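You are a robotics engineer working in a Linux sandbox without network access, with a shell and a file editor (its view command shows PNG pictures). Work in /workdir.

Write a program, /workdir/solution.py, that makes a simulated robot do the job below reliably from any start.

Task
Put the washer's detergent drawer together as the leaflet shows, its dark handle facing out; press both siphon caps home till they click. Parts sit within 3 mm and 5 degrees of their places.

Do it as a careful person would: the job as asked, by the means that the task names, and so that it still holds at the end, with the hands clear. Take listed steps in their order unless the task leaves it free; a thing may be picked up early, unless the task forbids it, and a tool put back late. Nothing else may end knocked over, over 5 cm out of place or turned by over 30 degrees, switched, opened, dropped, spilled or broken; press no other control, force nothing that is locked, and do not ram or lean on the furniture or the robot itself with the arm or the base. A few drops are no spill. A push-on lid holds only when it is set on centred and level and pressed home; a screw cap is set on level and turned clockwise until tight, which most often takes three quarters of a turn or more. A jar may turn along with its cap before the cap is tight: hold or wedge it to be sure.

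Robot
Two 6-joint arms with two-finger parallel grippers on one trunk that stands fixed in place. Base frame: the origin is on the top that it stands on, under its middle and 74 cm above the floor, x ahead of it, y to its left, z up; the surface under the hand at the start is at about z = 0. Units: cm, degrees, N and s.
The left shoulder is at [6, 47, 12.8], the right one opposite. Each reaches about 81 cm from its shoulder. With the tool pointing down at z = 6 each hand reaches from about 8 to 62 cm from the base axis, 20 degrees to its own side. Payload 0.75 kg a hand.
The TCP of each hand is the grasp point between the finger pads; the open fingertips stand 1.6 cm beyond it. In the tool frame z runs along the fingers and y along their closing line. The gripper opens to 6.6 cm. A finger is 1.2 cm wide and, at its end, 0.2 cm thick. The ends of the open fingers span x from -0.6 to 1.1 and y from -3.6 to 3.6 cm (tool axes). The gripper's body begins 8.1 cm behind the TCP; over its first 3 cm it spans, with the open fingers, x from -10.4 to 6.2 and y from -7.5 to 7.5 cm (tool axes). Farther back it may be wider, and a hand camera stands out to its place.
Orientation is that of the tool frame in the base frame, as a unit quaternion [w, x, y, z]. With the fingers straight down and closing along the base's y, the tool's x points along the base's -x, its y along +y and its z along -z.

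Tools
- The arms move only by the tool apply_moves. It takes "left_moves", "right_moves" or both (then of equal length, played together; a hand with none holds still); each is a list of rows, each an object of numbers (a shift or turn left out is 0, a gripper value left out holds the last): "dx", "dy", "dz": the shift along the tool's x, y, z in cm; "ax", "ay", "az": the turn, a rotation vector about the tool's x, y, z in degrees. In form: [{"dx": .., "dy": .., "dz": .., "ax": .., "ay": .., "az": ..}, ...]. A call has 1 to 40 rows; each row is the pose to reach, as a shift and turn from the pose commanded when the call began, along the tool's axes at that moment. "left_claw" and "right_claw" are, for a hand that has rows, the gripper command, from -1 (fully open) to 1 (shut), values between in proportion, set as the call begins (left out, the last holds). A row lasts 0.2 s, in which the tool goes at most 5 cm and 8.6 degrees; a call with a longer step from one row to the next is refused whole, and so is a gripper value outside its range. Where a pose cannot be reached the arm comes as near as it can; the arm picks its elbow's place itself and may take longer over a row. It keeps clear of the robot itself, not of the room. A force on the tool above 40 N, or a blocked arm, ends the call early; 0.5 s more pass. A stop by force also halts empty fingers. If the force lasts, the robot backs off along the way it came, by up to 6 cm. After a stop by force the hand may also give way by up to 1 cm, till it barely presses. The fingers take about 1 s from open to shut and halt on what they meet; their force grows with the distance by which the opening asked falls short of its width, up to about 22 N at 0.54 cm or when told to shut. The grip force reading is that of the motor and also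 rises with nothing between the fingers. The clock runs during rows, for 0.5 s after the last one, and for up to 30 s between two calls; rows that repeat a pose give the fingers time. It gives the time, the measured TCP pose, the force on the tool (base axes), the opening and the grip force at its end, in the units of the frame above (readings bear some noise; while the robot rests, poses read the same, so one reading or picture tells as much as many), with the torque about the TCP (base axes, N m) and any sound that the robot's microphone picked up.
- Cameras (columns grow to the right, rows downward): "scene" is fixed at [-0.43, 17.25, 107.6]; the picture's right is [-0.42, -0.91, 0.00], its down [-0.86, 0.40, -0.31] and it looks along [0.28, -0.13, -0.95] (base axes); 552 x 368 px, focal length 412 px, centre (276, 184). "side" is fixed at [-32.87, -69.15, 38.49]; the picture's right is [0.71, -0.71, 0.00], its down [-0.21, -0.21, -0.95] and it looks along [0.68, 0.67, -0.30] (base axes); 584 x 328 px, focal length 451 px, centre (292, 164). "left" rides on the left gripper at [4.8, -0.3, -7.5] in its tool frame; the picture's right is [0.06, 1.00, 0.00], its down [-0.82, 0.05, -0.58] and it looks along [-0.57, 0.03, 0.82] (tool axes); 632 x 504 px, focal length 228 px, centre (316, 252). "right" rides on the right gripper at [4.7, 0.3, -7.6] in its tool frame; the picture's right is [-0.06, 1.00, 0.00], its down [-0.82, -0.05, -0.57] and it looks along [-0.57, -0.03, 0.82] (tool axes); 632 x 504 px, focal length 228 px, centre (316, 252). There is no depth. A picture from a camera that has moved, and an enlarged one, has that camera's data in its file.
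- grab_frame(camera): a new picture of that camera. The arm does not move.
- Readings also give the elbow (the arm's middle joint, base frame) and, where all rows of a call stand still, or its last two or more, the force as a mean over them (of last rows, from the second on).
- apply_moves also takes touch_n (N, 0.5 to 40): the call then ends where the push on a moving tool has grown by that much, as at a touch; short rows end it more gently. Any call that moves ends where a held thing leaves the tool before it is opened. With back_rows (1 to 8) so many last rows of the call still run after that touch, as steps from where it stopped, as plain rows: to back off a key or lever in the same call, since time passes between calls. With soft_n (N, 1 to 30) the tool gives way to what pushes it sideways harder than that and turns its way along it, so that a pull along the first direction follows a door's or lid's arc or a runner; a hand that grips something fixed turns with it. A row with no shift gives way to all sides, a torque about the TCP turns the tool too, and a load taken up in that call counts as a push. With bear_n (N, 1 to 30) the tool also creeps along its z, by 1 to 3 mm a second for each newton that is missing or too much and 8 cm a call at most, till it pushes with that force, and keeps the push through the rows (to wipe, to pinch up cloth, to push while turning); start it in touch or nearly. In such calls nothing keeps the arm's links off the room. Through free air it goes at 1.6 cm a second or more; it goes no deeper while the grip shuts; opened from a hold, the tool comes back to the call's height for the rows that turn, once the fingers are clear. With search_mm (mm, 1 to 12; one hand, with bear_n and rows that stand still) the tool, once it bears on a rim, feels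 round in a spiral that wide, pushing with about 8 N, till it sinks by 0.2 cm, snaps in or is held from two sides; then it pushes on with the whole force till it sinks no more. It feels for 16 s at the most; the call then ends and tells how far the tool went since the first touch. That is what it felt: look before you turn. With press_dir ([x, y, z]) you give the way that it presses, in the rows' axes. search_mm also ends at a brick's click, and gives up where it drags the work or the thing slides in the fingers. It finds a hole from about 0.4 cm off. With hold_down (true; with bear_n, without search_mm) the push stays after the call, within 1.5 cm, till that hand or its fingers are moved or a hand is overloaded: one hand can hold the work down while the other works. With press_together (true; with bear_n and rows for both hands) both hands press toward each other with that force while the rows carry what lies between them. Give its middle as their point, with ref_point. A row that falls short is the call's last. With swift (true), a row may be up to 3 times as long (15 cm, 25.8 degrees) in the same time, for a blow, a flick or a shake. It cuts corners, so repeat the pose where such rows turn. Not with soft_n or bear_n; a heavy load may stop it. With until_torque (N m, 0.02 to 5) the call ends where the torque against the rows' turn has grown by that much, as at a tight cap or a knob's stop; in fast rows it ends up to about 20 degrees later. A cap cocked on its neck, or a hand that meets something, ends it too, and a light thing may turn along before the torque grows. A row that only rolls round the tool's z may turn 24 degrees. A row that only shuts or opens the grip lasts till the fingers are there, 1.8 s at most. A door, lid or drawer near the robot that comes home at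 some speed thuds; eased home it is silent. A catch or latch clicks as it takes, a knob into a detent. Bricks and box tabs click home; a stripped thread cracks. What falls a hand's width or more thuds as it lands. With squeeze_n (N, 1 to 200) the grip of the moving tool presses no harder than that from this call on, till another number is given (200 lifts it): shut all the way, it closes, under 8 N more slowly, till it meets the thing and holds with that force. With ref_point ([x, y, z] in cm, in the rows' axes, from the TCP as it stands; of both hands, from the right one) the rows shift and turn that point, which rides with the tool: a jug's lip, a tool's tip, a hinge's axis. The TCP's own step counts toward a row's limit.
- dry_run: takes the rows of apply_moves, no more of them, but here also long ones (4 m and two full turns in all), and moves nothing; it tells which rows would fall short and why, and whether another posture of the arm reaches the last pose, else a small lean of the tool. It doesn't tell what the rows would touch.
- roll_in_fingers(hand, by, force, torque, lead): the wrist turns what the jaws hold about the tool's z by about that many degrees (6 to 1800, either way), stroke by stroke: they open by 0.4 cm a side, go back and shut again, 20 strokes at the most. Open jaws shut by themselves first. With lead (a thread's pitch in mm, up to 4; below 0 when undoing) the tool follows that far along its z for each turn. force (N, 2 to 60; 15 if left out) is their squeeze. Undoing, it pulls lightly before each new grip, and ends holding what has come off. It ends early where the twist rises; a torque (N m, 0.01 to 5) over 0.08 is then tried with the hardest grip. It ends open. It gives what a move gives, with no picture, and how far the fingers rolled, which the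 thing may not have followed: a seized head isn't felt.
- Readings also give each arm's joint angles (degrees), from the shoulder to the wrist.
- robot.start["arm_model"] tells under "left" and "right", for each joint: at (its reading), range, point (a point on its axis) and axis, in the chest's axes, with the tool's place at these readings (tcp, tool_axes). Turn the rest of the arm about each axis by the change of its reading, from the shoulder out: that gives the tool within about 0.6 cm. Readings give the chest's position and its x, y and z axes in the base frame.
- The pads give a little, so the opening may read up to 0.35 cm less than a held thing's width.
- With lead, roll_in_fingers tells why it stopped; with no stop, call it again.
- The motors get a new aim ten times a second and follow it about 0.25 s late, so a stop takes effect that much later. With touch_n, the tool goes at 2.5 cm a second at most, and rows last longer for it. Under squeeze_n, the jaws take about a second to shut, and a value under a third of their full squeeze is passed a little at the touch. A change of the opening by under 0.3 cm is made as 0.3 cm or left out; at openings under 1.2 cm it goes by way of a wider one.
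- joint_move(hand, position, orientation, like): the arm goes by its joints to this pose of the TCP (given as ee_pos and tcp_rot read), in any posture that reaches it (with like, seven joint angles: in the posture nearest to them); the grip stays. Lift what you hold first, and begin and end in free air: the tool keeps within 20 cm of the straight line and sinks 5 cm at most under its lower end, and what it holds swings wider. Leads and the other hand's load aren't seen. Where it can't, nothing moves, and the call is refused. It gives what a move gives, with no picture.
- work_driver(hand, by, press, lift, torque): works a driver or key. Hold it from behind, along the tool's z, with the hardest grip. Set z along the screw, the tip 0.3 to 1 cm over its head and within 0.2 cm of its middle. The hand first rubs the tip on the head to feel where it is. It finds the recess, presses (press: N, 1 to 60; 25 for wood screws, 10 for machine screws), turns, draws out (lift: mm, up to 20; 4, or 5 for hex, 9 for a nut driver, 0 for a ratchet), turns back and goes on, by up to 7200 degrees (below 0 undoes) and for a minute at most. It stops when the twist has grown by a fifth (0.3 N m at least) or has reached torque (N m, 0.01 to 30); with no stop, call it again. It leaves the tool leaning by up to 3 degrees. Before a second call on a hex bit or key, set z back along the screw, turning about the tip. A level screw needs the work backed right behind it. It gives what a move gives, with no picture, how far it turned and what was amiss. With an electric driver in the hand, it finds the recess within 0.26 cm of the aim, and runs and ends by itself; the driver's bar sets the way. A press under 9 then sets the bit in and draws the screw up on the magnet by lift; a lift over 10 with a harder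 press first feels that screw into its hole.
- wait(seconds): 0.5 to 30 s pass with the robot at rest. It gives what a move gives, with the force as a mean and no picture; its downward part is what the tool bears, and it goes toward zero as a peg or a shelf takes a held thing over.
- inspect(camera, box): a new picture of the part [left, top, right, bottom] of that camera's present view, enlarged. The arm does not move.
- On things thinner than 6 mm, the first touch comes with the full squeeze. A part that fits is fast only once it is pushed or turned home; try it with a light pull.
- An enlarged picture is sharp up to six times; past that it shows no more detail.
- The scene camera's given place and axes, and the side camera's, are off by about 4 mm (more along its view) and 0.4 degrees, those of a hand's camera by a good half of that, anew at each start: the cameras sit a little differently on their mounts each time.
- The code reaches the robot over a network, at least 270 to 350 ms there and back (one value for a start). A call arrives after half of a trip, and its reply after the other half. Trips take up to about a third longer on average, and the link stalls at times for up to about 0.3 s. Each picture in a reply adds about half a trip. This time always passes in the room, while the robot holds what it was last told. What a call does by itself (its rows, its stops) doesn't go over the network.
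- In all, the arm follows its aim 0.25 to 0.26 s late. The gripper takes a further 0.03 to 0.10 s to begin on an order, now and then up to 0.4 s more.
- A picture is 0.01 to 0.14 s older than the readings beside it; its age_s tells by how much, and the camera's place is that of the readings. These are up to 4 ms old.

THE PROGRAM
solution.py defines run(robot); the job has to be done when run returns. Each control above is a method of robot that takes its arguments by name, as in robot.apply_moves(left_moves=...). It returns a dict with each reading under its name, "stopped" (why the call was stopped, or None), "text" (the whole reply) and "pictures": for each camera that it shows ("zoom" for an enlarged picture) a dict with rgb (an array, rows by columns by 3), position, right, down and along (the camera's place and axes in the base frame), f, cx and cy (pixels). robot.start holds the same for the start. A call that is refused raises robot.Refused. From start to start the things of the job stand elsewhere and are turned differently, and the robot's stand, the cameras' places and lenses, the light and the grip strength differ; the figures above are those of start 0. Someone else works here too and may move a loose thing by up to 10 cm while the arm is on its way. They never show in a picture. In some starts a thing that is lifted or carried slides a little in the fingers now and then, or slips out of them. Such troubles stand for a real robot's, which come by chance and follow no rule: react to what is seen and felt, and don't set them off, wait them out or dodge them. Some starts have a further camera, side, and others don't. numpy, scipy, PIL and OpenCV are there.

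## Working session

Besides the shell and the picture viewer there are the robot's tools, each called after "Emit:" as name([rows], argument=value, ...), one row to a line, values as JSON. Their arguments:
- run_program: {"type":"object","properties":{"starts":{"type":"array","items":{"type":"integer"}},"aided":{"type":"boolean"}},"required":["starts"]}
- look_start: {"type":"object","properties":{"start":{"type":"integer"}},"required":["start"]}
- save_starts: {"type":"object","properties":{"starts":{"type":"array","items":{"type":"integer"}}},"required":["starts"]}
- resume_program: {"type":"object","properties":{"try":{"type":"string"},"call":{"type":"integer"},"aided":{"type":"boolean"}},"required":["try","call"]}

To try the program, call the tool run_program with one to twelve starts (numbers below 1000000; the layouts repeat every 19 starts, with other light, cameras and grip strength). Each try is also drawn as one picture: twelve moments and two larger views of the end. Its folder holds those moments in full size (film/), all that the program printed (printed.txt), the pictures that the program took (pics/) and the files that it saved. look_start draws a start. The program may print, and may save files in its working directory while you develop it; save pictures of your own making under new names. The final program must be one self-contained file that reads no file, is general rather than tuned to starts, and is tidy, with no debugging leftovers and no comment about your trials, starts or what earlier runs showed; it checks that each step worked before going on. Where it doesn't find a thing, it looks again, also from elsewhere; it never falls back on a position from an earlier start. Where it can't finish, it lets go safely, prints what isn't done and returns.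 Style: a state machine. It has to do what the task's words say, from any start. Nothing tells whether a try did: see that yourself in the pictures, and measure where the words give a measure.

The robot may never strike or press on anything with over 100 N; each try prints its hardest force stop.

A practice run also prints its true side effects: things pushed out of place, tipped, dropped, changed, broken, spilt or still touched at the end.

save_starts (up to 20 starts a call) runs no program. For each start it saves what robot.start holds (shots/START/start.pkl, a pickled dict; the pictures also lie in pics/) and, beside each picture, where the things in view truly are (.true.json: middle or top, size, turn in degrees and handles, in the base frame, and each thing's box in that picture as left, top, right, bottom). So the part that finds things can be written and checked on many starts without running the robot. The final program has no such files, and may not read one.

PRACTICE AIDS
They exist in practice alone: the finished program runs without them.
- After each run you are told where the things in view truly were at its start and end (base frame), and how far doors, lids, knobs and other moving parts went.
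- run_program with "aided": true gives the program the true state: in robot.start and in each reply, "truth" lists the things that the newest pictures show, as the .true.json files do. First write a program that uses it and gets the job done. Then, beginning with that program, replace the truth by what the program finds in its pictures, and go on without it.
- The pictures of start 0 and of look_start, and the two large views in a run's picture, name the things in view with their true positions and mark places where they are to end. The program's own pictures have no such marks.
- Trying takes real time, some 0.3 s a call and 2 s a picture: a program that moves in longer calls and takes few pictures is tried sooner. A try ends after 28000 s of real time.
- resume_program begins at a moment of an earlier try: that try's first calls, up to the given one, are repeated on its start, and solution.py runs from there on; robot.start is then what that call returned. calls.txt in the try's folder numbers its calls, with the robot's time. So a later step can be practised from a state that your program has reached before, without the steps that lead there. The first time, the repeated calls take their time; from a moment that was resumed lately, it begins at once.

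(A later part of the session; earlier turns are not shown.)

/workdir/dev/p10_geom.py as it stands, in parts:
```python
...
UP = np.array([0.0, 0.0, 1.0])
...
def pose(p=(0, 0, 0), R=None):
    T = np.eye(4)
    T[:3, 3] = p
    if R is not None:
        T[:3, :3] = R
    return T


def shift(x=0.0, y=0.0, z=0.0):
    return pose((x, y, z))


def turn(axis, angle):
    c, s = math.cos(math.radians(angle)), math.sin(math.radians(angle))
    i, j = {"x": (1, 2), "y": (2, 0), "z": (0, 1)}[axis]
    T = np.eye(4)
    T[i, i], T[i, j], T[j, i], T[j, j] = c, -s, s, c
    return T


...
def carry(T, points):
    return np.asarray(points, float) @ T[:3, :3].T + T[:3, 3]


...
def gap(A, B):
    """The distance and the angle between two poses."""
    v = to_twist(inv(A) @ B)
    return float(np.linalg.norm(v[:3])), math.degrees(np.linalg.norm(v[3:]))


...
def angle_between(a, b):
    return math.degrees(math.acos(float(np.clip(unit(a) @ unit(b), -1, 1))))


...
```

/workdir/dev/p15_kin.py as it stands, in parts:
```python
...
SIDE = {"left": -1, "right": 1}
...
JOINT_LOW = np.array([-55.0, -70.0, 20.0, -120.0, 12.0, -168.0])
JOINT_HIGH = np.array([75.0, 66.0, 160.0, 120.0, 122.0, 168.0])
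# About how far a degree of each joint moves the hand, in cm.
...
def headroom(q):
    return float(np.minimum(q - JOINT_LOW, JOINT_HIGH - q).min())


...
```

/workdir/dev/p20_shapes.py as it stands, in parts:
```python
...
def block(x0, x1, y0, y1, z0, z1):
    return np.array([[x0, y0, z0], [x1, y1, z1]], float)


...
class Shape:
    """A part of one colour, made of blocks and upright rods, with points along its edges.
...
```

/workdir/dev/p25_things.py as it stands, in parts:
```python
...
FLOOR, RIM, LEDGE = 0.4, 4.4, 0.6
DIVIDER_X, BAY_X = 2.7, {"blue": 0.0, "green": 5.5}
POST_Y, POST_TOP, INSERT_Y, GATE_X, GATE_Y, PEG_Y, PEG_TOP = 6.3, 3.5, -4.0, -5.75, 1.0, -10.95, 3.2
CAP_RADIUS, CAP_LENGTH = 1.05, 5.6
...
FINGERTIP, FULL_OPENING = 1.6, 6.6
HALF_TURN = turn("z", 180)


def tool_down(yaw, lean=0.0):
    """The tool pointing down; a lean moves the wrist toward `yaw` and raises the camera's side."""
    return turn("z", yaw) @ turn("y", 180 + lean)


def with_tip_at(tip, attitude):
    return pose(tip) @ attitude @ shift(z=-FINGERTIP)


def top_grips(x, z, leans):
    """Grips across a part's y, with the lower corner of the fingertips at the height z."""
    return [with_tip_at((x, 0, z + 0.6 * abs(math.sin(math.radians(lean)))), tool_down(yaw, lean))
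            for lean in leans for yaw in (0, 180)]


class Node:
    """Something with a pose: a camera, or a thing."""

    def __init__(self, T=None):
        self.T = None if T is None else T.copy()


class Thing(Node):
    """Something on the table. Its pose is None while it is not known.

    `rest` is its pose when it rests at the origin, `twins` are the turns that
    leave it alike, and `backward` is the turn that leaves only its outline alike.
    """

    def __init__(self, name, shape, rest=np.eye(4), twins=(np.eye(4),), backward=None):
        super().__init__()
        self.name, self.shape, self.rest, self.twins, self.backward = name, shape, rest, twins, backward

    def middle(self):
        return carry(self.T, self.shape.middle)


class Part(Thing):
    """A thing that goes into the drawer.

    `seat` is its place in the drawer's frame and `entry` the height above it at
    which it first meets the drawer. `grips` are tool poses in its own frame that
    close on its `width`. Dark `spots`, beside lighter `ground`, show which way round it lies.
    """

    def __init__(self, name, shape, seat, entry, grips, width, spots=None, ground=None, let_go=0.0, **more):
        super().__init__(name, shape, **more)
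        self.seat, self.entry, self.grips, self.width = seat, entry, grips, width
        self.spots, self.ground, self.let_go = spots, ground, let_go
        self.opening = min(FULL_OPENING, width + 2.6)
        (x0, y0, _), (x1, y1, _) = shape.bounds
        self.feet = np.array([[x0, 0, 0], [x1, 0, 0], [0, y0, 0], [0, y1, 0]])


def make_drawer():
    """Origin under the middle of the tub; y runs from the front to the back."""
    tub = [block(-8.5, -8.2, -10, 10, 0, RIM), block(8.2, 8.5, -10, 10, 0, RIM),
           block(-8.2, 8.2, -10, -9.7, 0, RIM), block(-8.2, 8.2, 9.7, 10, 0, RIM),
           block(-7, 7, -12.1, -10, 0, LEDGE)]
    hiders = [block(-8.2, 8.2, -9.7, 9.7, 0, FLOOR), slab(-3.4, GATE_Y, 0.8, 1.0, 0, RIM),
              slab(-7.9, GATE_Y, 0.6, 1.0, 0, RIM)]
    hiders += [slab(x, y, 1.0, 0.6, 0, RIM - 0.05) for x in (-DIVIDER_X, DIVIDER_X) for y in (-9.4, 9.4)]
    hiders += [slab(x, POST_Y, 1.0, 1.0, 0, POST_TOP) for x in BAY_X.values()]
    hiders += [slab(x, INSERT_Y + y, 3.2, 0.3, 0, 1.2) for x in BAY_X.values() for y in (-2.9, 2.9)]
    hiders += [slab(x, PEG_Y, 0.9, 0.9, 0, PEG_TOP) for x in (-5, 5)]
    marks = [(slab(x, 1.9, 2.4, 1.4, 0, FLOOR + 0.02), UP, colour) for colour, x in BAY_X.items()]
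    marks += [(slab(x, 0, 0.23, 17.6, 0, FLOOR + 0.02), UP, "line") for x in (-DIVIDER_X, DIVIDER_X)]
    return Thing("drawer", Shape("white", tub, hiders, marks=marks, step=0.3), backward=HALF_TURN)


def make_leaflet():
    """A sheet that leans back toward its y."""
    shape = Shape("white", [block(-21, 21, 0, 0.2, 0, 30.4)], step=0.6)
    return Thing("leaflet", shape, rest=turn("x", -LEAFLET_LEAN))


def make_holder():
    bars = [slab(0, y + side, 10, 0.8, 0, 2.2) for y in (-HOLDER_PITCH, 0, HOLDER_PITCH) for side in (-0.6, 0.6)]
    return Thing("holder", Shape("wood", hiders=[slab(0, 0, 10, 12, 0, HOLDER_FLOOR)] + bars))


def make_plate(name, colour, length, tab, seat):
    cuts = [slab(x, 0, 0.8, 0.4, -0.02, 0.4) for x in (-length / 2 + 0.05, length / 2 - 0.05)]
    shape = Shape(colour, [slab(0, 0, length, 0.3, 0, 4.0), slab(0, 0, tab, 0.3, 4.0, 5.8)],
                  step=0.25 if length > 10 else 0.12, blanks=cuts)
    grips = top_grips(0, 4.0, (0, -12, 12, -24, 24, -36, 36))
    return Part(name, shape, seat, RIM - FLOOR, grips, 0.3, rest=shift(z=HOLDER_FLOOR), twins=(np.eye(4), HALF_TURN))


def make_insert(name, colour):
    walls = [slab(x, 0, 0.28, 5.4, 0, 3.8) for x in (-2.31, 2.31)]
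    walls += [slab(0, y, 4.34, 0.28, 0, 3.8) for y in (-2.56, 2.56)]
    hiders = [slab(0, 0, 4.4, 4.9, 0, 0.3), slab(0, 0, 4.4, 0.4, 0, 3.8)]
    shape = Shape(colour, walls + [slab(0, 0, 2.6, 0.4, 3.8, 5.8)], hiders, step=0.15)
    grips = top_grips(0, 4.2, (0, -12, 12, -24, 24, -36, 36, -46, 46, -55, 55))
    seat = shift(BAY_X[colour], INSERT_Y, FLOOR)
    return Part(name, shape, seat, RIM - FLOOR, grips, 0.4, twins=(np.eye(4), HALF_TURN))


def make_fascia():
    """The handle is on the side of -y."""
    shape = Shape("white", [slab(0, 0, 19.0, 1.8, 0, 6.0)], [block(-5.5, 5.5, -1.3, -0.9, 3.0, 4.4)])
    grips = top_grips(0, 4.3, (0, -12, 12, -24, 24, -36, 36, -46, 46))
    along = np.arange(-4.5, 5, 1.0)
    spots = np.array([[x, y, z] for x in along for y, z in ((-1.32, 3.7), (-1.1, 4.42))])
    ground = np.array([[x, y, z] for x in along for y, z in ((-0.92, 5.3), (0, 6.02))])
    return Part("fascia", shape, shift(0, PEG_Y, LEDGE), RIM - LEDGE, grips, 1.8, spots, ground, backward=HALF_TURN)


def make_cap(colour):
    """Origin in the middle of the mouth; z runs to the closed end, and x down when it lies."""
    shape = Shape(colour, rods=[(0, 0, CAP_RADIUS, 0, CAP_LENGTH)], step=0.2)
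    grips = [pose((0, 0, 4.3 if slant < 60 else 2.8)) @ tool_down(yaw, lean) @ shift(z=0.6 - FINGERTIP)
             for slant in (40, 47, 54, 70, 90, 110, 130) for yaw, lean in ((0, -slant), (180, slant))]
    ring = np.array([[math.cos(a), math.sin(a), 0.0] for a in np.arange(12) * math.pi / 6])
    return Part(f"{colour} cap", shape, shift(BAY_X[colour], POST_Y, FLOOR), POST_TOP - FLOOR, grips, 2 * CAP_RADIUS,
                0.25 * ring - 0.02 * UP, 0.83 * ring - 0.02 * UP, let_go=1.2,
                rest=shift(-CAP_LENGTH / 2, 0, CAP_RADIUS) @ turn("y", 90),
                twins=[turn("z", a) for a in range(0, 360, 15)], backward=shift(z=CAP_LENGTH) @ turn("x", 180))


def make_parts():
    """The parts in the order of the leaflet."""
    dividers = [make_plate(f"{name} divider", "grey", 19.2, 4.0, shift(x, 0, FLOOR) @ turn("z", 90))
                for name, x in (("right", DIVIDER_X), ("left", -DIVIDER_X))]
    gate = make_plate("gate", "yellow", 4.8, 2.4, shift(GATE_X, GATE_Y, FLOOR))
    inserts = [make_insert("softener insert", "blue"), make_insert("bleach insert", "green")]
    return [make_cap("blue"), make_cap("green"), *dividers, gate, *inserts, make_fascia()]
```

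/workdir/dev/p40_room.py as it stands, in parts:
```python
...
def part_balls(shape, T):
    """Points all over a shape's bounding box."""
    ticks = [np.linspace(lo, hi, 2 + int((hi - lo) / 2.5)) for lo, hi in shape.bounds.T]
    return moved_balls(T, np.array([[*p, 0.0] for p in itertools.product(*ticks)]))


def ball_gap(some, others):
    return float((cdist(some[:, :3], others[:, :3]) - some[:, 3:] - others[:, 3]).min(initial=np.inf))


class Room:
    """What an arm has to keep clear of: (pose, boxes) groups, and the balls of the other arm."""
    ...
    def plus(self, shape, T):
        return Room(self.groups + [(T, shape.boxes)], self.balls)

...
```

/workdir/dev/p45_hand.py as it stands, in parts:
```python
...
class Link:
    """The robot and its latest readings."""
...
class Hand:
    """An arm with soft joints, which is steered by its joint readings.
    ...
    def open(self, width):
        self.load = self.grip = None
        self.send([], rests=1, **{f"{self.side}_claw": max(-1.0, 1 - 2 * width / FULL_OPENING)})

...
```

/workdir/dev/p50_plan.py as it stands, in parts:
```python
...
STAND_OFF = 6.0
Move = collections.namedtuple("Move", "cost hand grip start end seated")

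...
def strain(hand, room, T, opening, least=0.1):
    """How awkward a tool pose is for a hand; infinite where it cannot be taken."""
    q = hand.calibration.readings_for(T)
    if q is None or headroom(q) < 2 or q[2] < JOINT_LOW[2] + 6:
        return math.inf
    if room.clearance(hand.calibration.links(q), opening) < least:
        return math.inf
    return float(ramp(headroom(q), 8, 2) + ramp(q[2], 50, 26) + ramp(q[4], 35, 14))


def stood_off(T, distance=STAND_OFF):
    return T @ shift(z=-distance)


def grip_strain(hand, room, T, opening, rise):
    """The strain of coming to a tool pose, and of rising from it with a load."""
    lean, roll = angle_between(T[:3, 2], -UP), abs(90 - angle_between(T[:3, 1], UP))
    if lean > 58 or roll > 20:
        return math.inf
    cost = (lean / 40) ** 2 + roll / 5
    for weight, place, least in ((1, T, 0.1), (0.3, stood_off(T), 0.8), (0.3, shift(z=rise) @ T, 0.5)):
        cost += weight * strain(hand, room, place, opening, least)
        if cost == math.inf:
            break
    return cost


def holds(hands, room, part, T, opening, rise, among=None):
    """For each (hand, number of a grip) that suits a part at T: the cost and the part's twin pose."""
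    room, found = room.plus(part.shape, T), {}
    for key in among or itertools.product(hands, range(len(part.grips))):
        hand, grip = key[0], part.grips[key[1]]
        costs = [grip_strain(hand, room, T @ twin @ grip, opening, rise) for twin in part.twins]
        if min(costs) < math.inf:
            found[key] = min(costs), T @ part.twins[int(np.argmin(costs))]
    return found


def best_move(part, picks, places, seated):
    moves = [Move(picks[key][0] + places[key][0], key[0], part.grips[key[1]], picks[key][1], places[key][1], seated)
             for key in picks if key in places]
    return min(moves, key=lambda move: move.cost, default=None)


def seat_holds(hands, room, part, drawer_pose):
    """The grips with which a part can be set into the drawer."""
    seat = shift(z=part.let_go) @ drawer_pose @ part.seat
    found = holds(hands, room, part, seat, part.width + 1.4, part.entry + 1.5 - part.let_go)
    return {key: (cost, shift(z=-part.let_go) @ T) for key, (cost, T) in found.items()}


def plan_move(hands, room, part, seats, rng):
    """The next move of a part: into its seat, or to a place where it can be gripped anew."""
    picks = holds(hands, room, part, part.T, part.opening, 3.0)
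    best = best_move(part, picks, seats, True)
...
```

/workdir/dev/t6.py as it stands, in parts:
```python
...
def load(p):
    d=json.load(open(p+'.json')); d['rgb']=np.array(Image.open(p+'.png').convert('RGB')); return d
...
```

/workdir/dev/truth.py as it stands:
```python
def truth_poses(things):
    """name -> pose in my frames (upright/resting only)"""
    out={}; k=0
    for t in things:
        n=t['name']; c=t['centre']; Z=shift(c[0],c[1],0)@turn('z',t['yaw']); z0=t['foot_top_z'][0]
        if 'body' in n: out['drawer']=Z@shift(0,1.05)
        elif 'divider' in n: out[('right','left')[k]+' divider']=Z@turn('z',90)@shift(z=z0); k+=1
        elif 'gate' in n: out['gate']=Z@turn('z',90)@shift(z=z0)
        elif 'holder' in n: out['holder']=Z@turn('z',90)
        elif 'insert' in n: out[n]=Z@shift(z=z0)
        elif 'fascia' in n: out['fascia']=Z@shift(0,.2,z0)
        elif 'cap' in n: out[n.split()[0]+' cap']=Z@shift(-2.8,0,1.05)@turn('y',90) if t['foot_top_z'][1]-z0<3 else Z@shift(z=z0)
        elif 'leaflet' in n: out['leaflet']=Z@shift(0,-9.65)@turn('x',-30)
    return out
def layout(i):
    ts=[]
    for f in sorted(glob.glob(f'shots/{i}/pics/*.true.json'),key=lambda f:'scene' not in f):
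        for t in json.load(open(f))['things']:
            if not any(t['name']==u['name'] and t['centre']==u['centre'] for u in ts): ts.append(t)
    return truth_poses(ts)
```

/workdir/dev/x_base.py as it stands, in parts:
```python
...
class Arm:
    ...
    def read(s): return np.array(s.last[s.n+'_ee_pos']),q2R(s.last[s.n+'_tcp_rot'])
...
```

```bash
cd /workdir; python - <<'E'
s=open('dev/p25_things.py').read()
s=s.replace('''def with_tip_at(tip, attitude):
    return pose(tip) @ attitude @ shift(z=-FINGERTIP)


def top_grips(x, z, leans):
    """Grips across a part's y, with the lower corner of the fingertips at the height z."""
    return [with_tip_at((x, 0, z + 0.6 * abs(math.sin(math.radians(lean)))), tool_down(yaw, lean))
            for lean in leans for yaw in (0, 180)]
''','''def with_tip_at(tip, attitude):
    return pose(tip) @ attitude @ shift(z=-FINGERTIP)


class Grip:
    """A tool pose in a thing's frame, and the width that the fingers close on."""

    def __init__(self, T, width):
        self.T, self.width = T, width
        self.wide, self.loose = min(FULL_OPENING, width + 2.6), min(FULL_OPENING, width + 1.4)


def top_grips(place, width, leans):
    """Grips across the y of `place`, with the lower corner of the fingertips at its origin."""
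    leans = sorted({sign * lean for lean in leans for sign in (-1, 1)})
    return [Grip(place @ with_tip_at(0.6 * abs(math.sin(math.radians(lean))) * UP, tool_down(yaw, lean)), width)
            for lean in leans for yaw in (0, 180)]
''')
s=s.replace('''    `rest` is its pose when it rests at the origin, `twins` are the turns that
    leave it alike, and `backward` is the turn that leaves only its outline alike.
    """

    def __init__(self, name, shape, rest=np.eye(4), twins=(np.eye(4),), backward=None):
        super().__init__()
        self.name, self.shape, self.rest, self.twins, self.backward = name, shape, rest, twins, backward
''','''    `rest` is its pose when it rests at the origin, `twins` are the turns that
    leave it alike, and `backward` is the turn that leaves only its outline alike.
    """

    def __init__(self, name, shape, grips=(), rest=np.eye(4), twins=(np.eye(4),), backward=None):
        super().__init__()
        self.name, self.shape, self.grips = name, shape, grips
        self.rest, self.twins, self.backward = rest, twins, backward
''')
i=s.index("    `seat` is its place"); j=s.index("        (x0, y0, _)")
s=s[:i]+'''    `seat` is its place in the drawer's frame, `entry` the height above that at which
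    it first meets the drawer and `let_go` the height at which the fingers open. Dark
    `spots` on lighter `ground` show which way round it lies. `swivels` are the angles
    by which closing fingers may turn it on the table.
    """

    def __init__(self, name, shape, grips, seat, entry, let_go=0.0, spots=None, ground=None, swivels=(0,), **more):
        super().__init__(name, shape, grips, **more)
        self.seat, self.entry, self.let_go = seat, entry, let_go
        self.spots, self.ground, self.swivels = spots, ground, swivels
        self.seated = False
'''+s[j:]
s=s.replace('''    return Thing("drawer", Shape("white", tub, hiders, marks=marks, step=0.3), backward=HALF_TURN)''','''    places = [shift(x, y, RIM - 1.2) @ turn("z", 90) for x, y in ((-8.35, -3), (-8.35, 4), (8.35, 1.5))]
    places += [shift(x, y, RIM - 1.2) for x in (-5.6, 0) for y in (-9.85, 9.85)]
    grips = [grip for place in places for grip in top_grips(place, 0.3, (0, 15, 30))]
    return Thing("drawer", Shape("white", tub, hiders, marks=marks, step=0.3), grips, backward=HALF_TURN)''')
s=s.replace('''    grips = top_grips(0, 4.0, (0, -12, 12, -24, 24, -36, 36))
    return Part(name, shape, seat, RIM - FLOOR, grips, 0.3, rest''','''    grips = top_grips(shift(z=4.35), 0.3, (0, 12, 24, 36))
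    return Part(name, shape, grips, seat, RIM - FLOOR, rest''')
s=s.replace('''    grips = top_grips(0, 4.2, (0, -12, 12, -24, 24, -36, 36, -46, 46, -55, 55))
''','''    grips = top_grips(shift(z=4.25), 0.4, (0, 12, 24, 36, 46, 55))
    grips += top_grips(shift(z=2.2) @ turn("z", 90), 4.9, (46, 55, 62))
''').replace('''shape, seat, RIM - FLOOR, grips, 0.4, twins''','''shape, grips, seat, RIM - FLOOR, swivels=SWIVELS, twins''')
s=s.replace('''top_grips(0, 4.3, (0, -12, 12, -24, 24, -36, 36, -46, 46))''','''top_grips(shift(z=4.3), 1.8, (0, 12, 24, 36, 46))''')
s=s.replace('''Part("fascia", shape, shift(0, PEG_Y, LEDGE), RIM - LEDGE, grips, 1.8, spots, ground, backward=HALF_TURN)''','''Part("fascia", shape, grips, shift(0, PEG_Y, LEDGE), RIM - LEDGE, 0.0, spots, ground, backward=HALF_TURN)''')
i=s.index("    grips = [pose((0, 0, 4.3 if"); j=s.index("def make_parts")
s=s[:i]+'''    grips = [Grip(shift(z=4.3 if slant < 60 else 2.8) @ tool_down(yaw, lean) @ shift(z=0.55 - FINGERTIP), 2 * CAP_RADIUS)
             for slant in (40, 47, 54, 70, 90, 110, 130) for yaw, lean in ((0, -slant), (180, slant))]
    ring = np.array([[math.cos(a), math.sin(a), 0.0] for a in np.arange(12) * math.pi / 6])
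    return Part(f"{colour} cap", shape, grips, shift(BAY_X[colour], POST_Y, FLOOR), POST_TOP - FLOOR, 1.2,
                0.25 * ring - 0.02 * UP, 0.83 * ring - 0.02 * UP, SWIVELS,
                rest=shift(-CAP_LENGTH / 2, 0, CAP_RADIUS) @ turn("y", 90),
                twins=[turn("z", a) for a in range(0, 360, 15)], backward=shift(z=CAP_LENGTH) @ turn("x", 180))


'''+s[j:]
s=s.replace('HALF_TURN = turn("z", 180)\n','HALF_TURN = turn("z", 180)\nSWIVELS = (0, -14, 14, -28, 28)\n')
open('dev/p25_things.py','w').write(s)
s=open('dev/p15_kin.py').read().replace("JOINT_HIGH = np.array([75.0,","JOINT_HIGH = np.array([76.0,"); open('dev/p15_kin.py','w').write(s)
s=open('dev/p50_plan.py').read()
i=s.index("def grip_strain")
s=s[:i]+'''def grip_strain(hand, room, T, opening, rise):
    """The strain of coming to a tool pose, and of rising from it with a load."""
    if T[2, 2] > -0.45 or abs(T[2, 1]) > 0.3:
        return math.inf
    cost = (angle_between(T[:3, 2], -UP) / 40) ** 2 + 12 * abs(T[2, 1])
    for weight, place, least in ((1, T, 0.1), (0.3, stood_off(T), 0.6), (0.3, shift(z=rise) @ T, 0.1)):
        cost += weight * strain(hand, room, place, opening, least)
        if cost == math.inf:
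            break
    return cost


def swivelled(thing, T, angle):
    middle = carry(T, thing.shape.middle)
    return pose(middle) @ turn("z", angle) @ pose(-middle) @ T


def holds(hands, room, thing, T, among=None, swivels=(0,), rise=3.0, letting_go=False):
    """For each (hand, grip) that suits a thing at T: the cost, and the thing's like pose for that grip."""
    room, found = room.plus(thing.shape, T), {}
    likes = [(abs(angle) / 10, swivelled(thing, T, angle) @ twin) for angle in swivels for twin in thing.twins]
    for hand, grip in itertools.product(hands, thing.grips) if among is None else among:
        opening = grip.loose if letting_go else grip.wide
        costs = [extra + grip_strain(hand, room, like @ grip.T, opening, rise) for extra, like in likes]
        if min(costs) < math.inf:
            found[hand, grip] = min(costs), likes[int(np.argmin(costs))][1]
    return found


def seat_holds(hands, room, part, drawer_pose):
    """The holds with which a part can be set into the drawer."""
    seat = shift(z=part.let_go) @ drawer_pose @ part.seat
    found = holds(hands, room, part, seat, rise=part.entry + 1.5 - part.let_go, letting_go=True)
    return {key: (cost, shift(z=-part.let_go) @ T) for key, (cost, T) in found.items()}


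def least_cost(found):
    return min((cost for cost, _ in found.values()), default=math.inf)


def cheapest(moves):
    return min((move for move in moves if move), key=lambda move: move.cost, default=None)


def best_move(thing, picks, places, purpose):
    return cheapest(Move(picks[key][0] + places[key][0], thing, *key, picks[key][1], places[key][1], purpose)
                    for key in picks if key in places)


def plan_parking(hands, room, part, picks, seats, rng, keep_off=None):
    """A move of a part to a free spot from which it can go on into its seat, if `seats` has any."""
    moves = []
    for _ in range(2000):
        place = shift(rng.uniform(12, 52), rng.uniform(-38, 38)) @ turn("z", rng.uniform(0, 360)) @ part.rest
        balls = part_balls(part.shape, place)
        if room.gap(balls, table=False) < 3.0 or (keep_off is not None and ball_gap(balls, keep_off) < 12):
            continue
        onward = best_move(part, holds(hands, room, part, place, seats), seats, "seat")
        first = (onward or not seats) and best_move(part, picks, holds(hands, room, part, place, picks), "park")
        if first:
            way = np.linalg.norm(place[:3, 3] - part.T[:3, 3])
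            moves.append(first._replace(cost=first.cost + (onward.cost if onward else 0) + 1.5 + way / 40))
        if len(moves) == 15:
            break
    return cheapest(moves)


def plan_shove(world, parts, rng):
    """A slide of the drawer, short if it can be, after which these parts can be set in."""
    drawer = world.drawer
    inside = [part for part in world.parts if part.seated]
    room = world.room(drawer, *inside)
    picks = holds(world.hands, world.room(drawer), drawer, drawer.T, rise=0)
    floor = min(1.0, room.gap(part_balls(drawer.shape, drawer.T), table=False))
    moves = []
    for count in range(600):
        far = 1.0 if count < 300 else 2.5
        heading, distance, angle = rng.uniform(0, 360), rng.uniform(0, 4.2 * far), rng.uniform(-26, 26) * far
        step = distance * turn("z", heading)[:3, 0]
        way = [pose(t * step) @ swivelled(drawer, drawer.T, t * angle) for t in (0.33, 0.66, 1)]
        if any(room.gap(part_balls(drawer.shape, T), table=False) < floor for T in way):
            continue
        after = room
        for part in inside:
            after = after.plus(part.shape, way[-1] @ part.seat)
        cost = sum(least_cost(seat_holds(world.hands, after.plus(drawer.shape, way[-1]), part, way[-1])) for part in parts)
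        move = cost < math.inf and best_move(drawer, picks, holds(world.hands, after, drawer, way[-1], picks, rise=0), "shove")
        if move:
            moves.append(move._replace(cost=0.5 * move.cost + cost))
        if len(moves) == 15 or (moves and count == 299):
            break
    return cheapest(moves)


def plan_move(world, part, rng):
    """The next move on the way to seating a part, or None if there is none."""
    hands, room = world.hands, world.room(part)
    seats = seat_holds(hands, room, part, world.drawer.T)
    if not seats:
        return plan_shove(world, [p for p in world.parts if not p.seated and p.let_go == 0] or [part], rng)
    picks = holds(hands, room, part, part.T, swivels=part.swivels)
    best = best_move(part, picks, seats, "seat")
    if best and best.cost < least_cost(seats) + 3.0:
        return best
    if picks:
        return cheapest([best, plan_parking(hands, room, part, picks, seats, rng)])
    for other in world.parts:
        if other is not part and not other.seated and other.T is not None:
            if holds(hands, world.room(part, other), part, part.T, swivels=part.swivels):
                room = world.room(other)
                picks = holds(hands, room, other, other.T, swivels=other.swivels)
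                seats = seat_holds(hands, room, other, world.drawer.T)
                return plan_parking(hands, room, other, picks, seats, rng, part_balls(part.shape, part.T))
    return None
'''
s=s.replace('"cost hand grip start end seated"','"cost thing hand grip start end purpose"').replace("headroom(q) < 2 or","headroom(q) < 1.5 or")
open('dev/p50_plan.py','w').write(s)
E
cat > dev/t12.py <<'E'
from lib import *
exec(open('dev/truth.py').read())
class R: pass
class W:
    def room(s,*skip):
        g=[(np.eye(4),FURNITURE)]+[(t.T,t.shape.boxes) for t in s.things if t not in skip and t.T is not None]
        if s.lf.T is not None: x=s.lf.T[0,3]+19; g.append((np.eye(4),[block(x,x+20,-99,99,-9,150)]))
        return Room(g)
for i in eval(sys.argv[1]):
    r=R(); r.start=pickle.load(open(f'shots/{i}/start.pkl','rb')); link=Link(r); w=W(); w.hands=[Hand(link,s) for s in SIDE]
    P=layout(i); w.parts=make_parts(); w.drawer,w.lf,ho=make_drawer(),make_leaflet(),make_holder(); w.things=w.parts+[w.drawer,w.lf,ho]
    for t in w.things: t.T=P.get(t.name)
    rng=np.random.default_rng(0); s=''; t0=time.time()
    for p in w.parts:
        s+=' |'
        for k in range(4):
            m=plan_move(w,p,rng)
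            if m is None: s+=' NONE'; break
            s+=f" {m.hand.side[0]}{angle_between((m.start@m.grip.T)[:3,2],-UP):.0f}:{m.cost:.1f}"
            if m.purpose=='shove': s+='(shove %.1f %.0f)'%(np.linalg.norm(carry(m.end,m.thing.shape.middle)-m.thing.middle()),gap(m.start,m.end)[1])
            elif m.thing is not p: s+='(%s)'%m.thing.name
            m.thing.T=m.end
            for o in w.parts:
                if o.seated: o.T=w.drawer.T@o.seat
            if m.purpose=='seat': break
        p.T=w.drawer.T@p.seat; p.seated=True
    print(i,s,'%.1fs'%(time.time()-t0))
E
python dev/t12.py "range(0,19,2)" > tmp/o1 & python dev/t12.py "range(1,19,2)" > tmp/o2; wait; cat tmp/o1 tmp/o2 | sort -n
```

```text
0  | r43:2.5 | r36:4.9 | l12:0.4 | l12:0.2 | l0:0.7 | r12:0.4 | r0:0.0 | r24:1.7 1.7s
1  | r36:2.6 | r0:4.2 r43:2.5 | l12:0.3 | l0:0.0 | l0:0.0 | r12:0.7 | r46:7.5 r12:0.2 | r12:5.4 r36:3.6 2.7s
2  | r0:4.5 r43:2.5 | r0:4.4 r43:2.5 | l12:0.4 | l12:0.2 | l12:0.2 | r36:7.9 l24:2.1 | l0:3.0(shove 0.8 26) r12:0.6 | r46:4.3 9.7s
3  | r0:4.1 r43:2.5 | r0:4.3 r43:2.5 | l0:0.0 | l0:0.1 | l12:0.2 | r12:0.2 | r24:0.7 | r12:2.6 r12:0.7 3.0s
4  | r0:4.2 r43:2.5 | r0:4.2 r43:2.5 | l12:1.7 | l12:0.2 | l0:0.5 | r12:0.2 | r24:0.7 | r0:2.1 2.4s
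5  | r0:4.1 r43:2.6 | r0:4.2 r36:2.6 | l12:0.2 | l0:0.0 | l0:0.0 | r12:0.2 | r0:0.0 | r12:0.2 2.6s
6  | r0:6.1 r43:2.5 | l20:5.9 l43:2.5 | l0:0.0 | l0:0.0 | l0:0.0 | r12:0.2 | r0:0.0 | r12:1.4 2.0s
7  | r36:4.0 | r43:2.5 | l0:0.8 | l0:0.0 | l0:0.0 | r46:7.4 r0:0.0 | r0:0.0 | r12:4.0 l24:1.4 4.3s
8  | r20:4.6 l43:2.5 | r0:4.2 r43:2.5 | l12:0.2 | l0:0.0 | l0:0.0 | r46:5.3 l12:0.2 | r24:3.7 l24:0.9 | l36:3.7 3.2s
9  | r43:4.1 | r43:2.5 | l12:0.3 | l12:0.2 | l12:0.2 | r24:0.7 | r12:0.2 | r0:5.2 r36:3.5 1.6s
10  | l0:4.7 l43:2.5 | r0:4.1 r43:2.5 | l12:0.6 | l0:0.1 | l0:0.0 | r12:1.4 | r12:1.1 | r0:7.6 l46:5.3 3.2s
11  | l36:4.0 | r0:4.2 r50:2.6 | l0:0.0 | l0:0.0 | l0:0.0 | r12:0.2 | r0:0.0 | r24:1.5 2.0s
12  | r0:4.2 r36:2.6 | r36:2.8 | l0:0.1 | l0:0.0 | l0:0.0 | r12:0.2 | r0:0.0 | r24:0.8 1.7s
13  | l0:4.2 l43:2.5 | r0:4.2 r50:2.6 | l0:3.6 r12:1.6 | l12:0.4 | l0:0.1 | r0:0.0 | r0:0.0 | r0:0.0 4.5s
14  | r36:3.0 | r0:4.2 r43:2.5 | l0:0.0 | l0:0.0 | l0:0.0 | r24:0.7 | r36:2.7 | r36:3.3 1.8s
15  | r0:4.4 r43:2.5 | r0:4.2 r43:2.5 | l0:0.0 | l0:0.0 | l0:0.0 | r12:1.6 | r24:1.0 | l0:0.4(shove 0.9 22) NONE 2.9s
16  | r0:4.2 r36:2.6 | r36:2.6 | l12:3.2 r12:1.0 | l24:0.7 | l12:0.2 | r0:0.0 | r0:0.0 | r0:0.0 3.1s
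17  | r43:2.5 | r43:3.9 | l0:0.0 | l12:0.3 | l12:0.2 | r12:0.2 | r24:0.7 | r12:0.5 0.9s
18  | r0:1.8(fascia) r20:6.5 r43:2.5 | r20:6.1 r43:2.5 | l12:0.2 | l24:4.2 l0:1.2 | l24:1.4 | r0:0.0 | r0:0.0 | r0:0.0 11.9s
```

```bash
cd /workdir && ls -la dev && wc -l dev/p*.py
```

```text
total 152
drwxr-xr-x 2 agent agent 4096 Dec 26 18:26 .
drwxr-xr-x 8 agent agent 4096 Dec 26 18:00 ..
-rw-r--r-- 1 agent agent  363 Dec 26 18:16 build.py
-rw-r--r-- 1 agent agent 3335 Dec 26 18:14 lib.py
-rw-r--r-- 1 agent agent 1190 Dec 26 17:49 meas0.py
-rw-r--r-- 1 agent agent  183 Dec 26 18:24 p00_head.py
-rw-r--r-- 1 agent agent 1859 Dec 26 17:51 p10_geom.py
-rw-r--r-- 1 agent agent 2214 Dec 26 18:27 p15_kin.py
-rw-r--r-- 1 agent agent 2050 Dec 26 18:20 p17_calib.py
-rw-r--r-- 1 agent agent 6962 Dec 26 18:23 p20_shapes.py
-rw-r--r-- 1 agent agent 7956 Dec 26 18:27 p25_things.py
-rw-r--r-- 1 agent agent 9976 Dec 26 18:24 p30_vision.py
-rw-r--r-- 1 agent agent 3958 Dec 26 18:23 p40_room.py
-rw-r--r-- 1 agent agent 7810 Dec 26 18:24 p45_hand.py
-rw-r--r-- 1 agent agent 7805 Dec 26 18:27 p50_plan.py
-rw-r--r-- 1 agent agent  300 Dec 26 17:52 sheetlog.py
-rw-r--r-- 1 agent agent  617 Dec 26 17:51 t1.py
-rw-r--r-- 1 agent agent 1214 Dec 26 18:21 t10.py
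-rw-r--r-- 1 agent agent 1430 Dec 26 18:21 t11.py
-rw-r--r-- 1 agent agent 1399 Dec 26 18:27 t12.py
-rw-r--r-- 1 agent agent 1704 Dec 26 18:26 t13.py
-rw-r--r-- 1 agent agent 2428 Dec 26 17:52 t2.py
-rw-r--r-- 1 agent agent 1078 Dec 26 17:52 t3.py
-rw-r--r-- 1 agent agent 1370 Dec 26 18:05 t4.py
-rw-r--r-- 1 agent agent 2136 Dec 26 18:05 t5.py
-rw-r--r-- 1 agent agent  699 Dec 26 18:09 t6.py
-rw-r--r-- 1 agent agent  324 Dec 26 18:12 t7.py
-rw-r--r-- 1 agent agent  806 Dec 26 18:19 t8.py
-rw-r--r-- 1 agent agent 1206 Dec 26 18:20 t9.py
-rw-r--r-- 1 agent agent 1114 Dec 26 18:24 truth.py
-rw-r--r-- 1 agent agent 1898 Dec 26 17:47 x_base.py
-rw-r--r-- 1 agent agent 2478 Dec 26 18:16 x_servo.py
   10 dev/p00_head.py
   78 dev/p10_geom.py
   47 dev/p15_kin.py
   48 dev/p17_calib.py
  132 dev/p20_shapes.py
  158 dev/p25_things.py
  203 dev/p30_vision.py
   74 dev/p40_room.py
  168 dev/p45_hand.py
  167 dev/p50_plan.py
 1085 total
```

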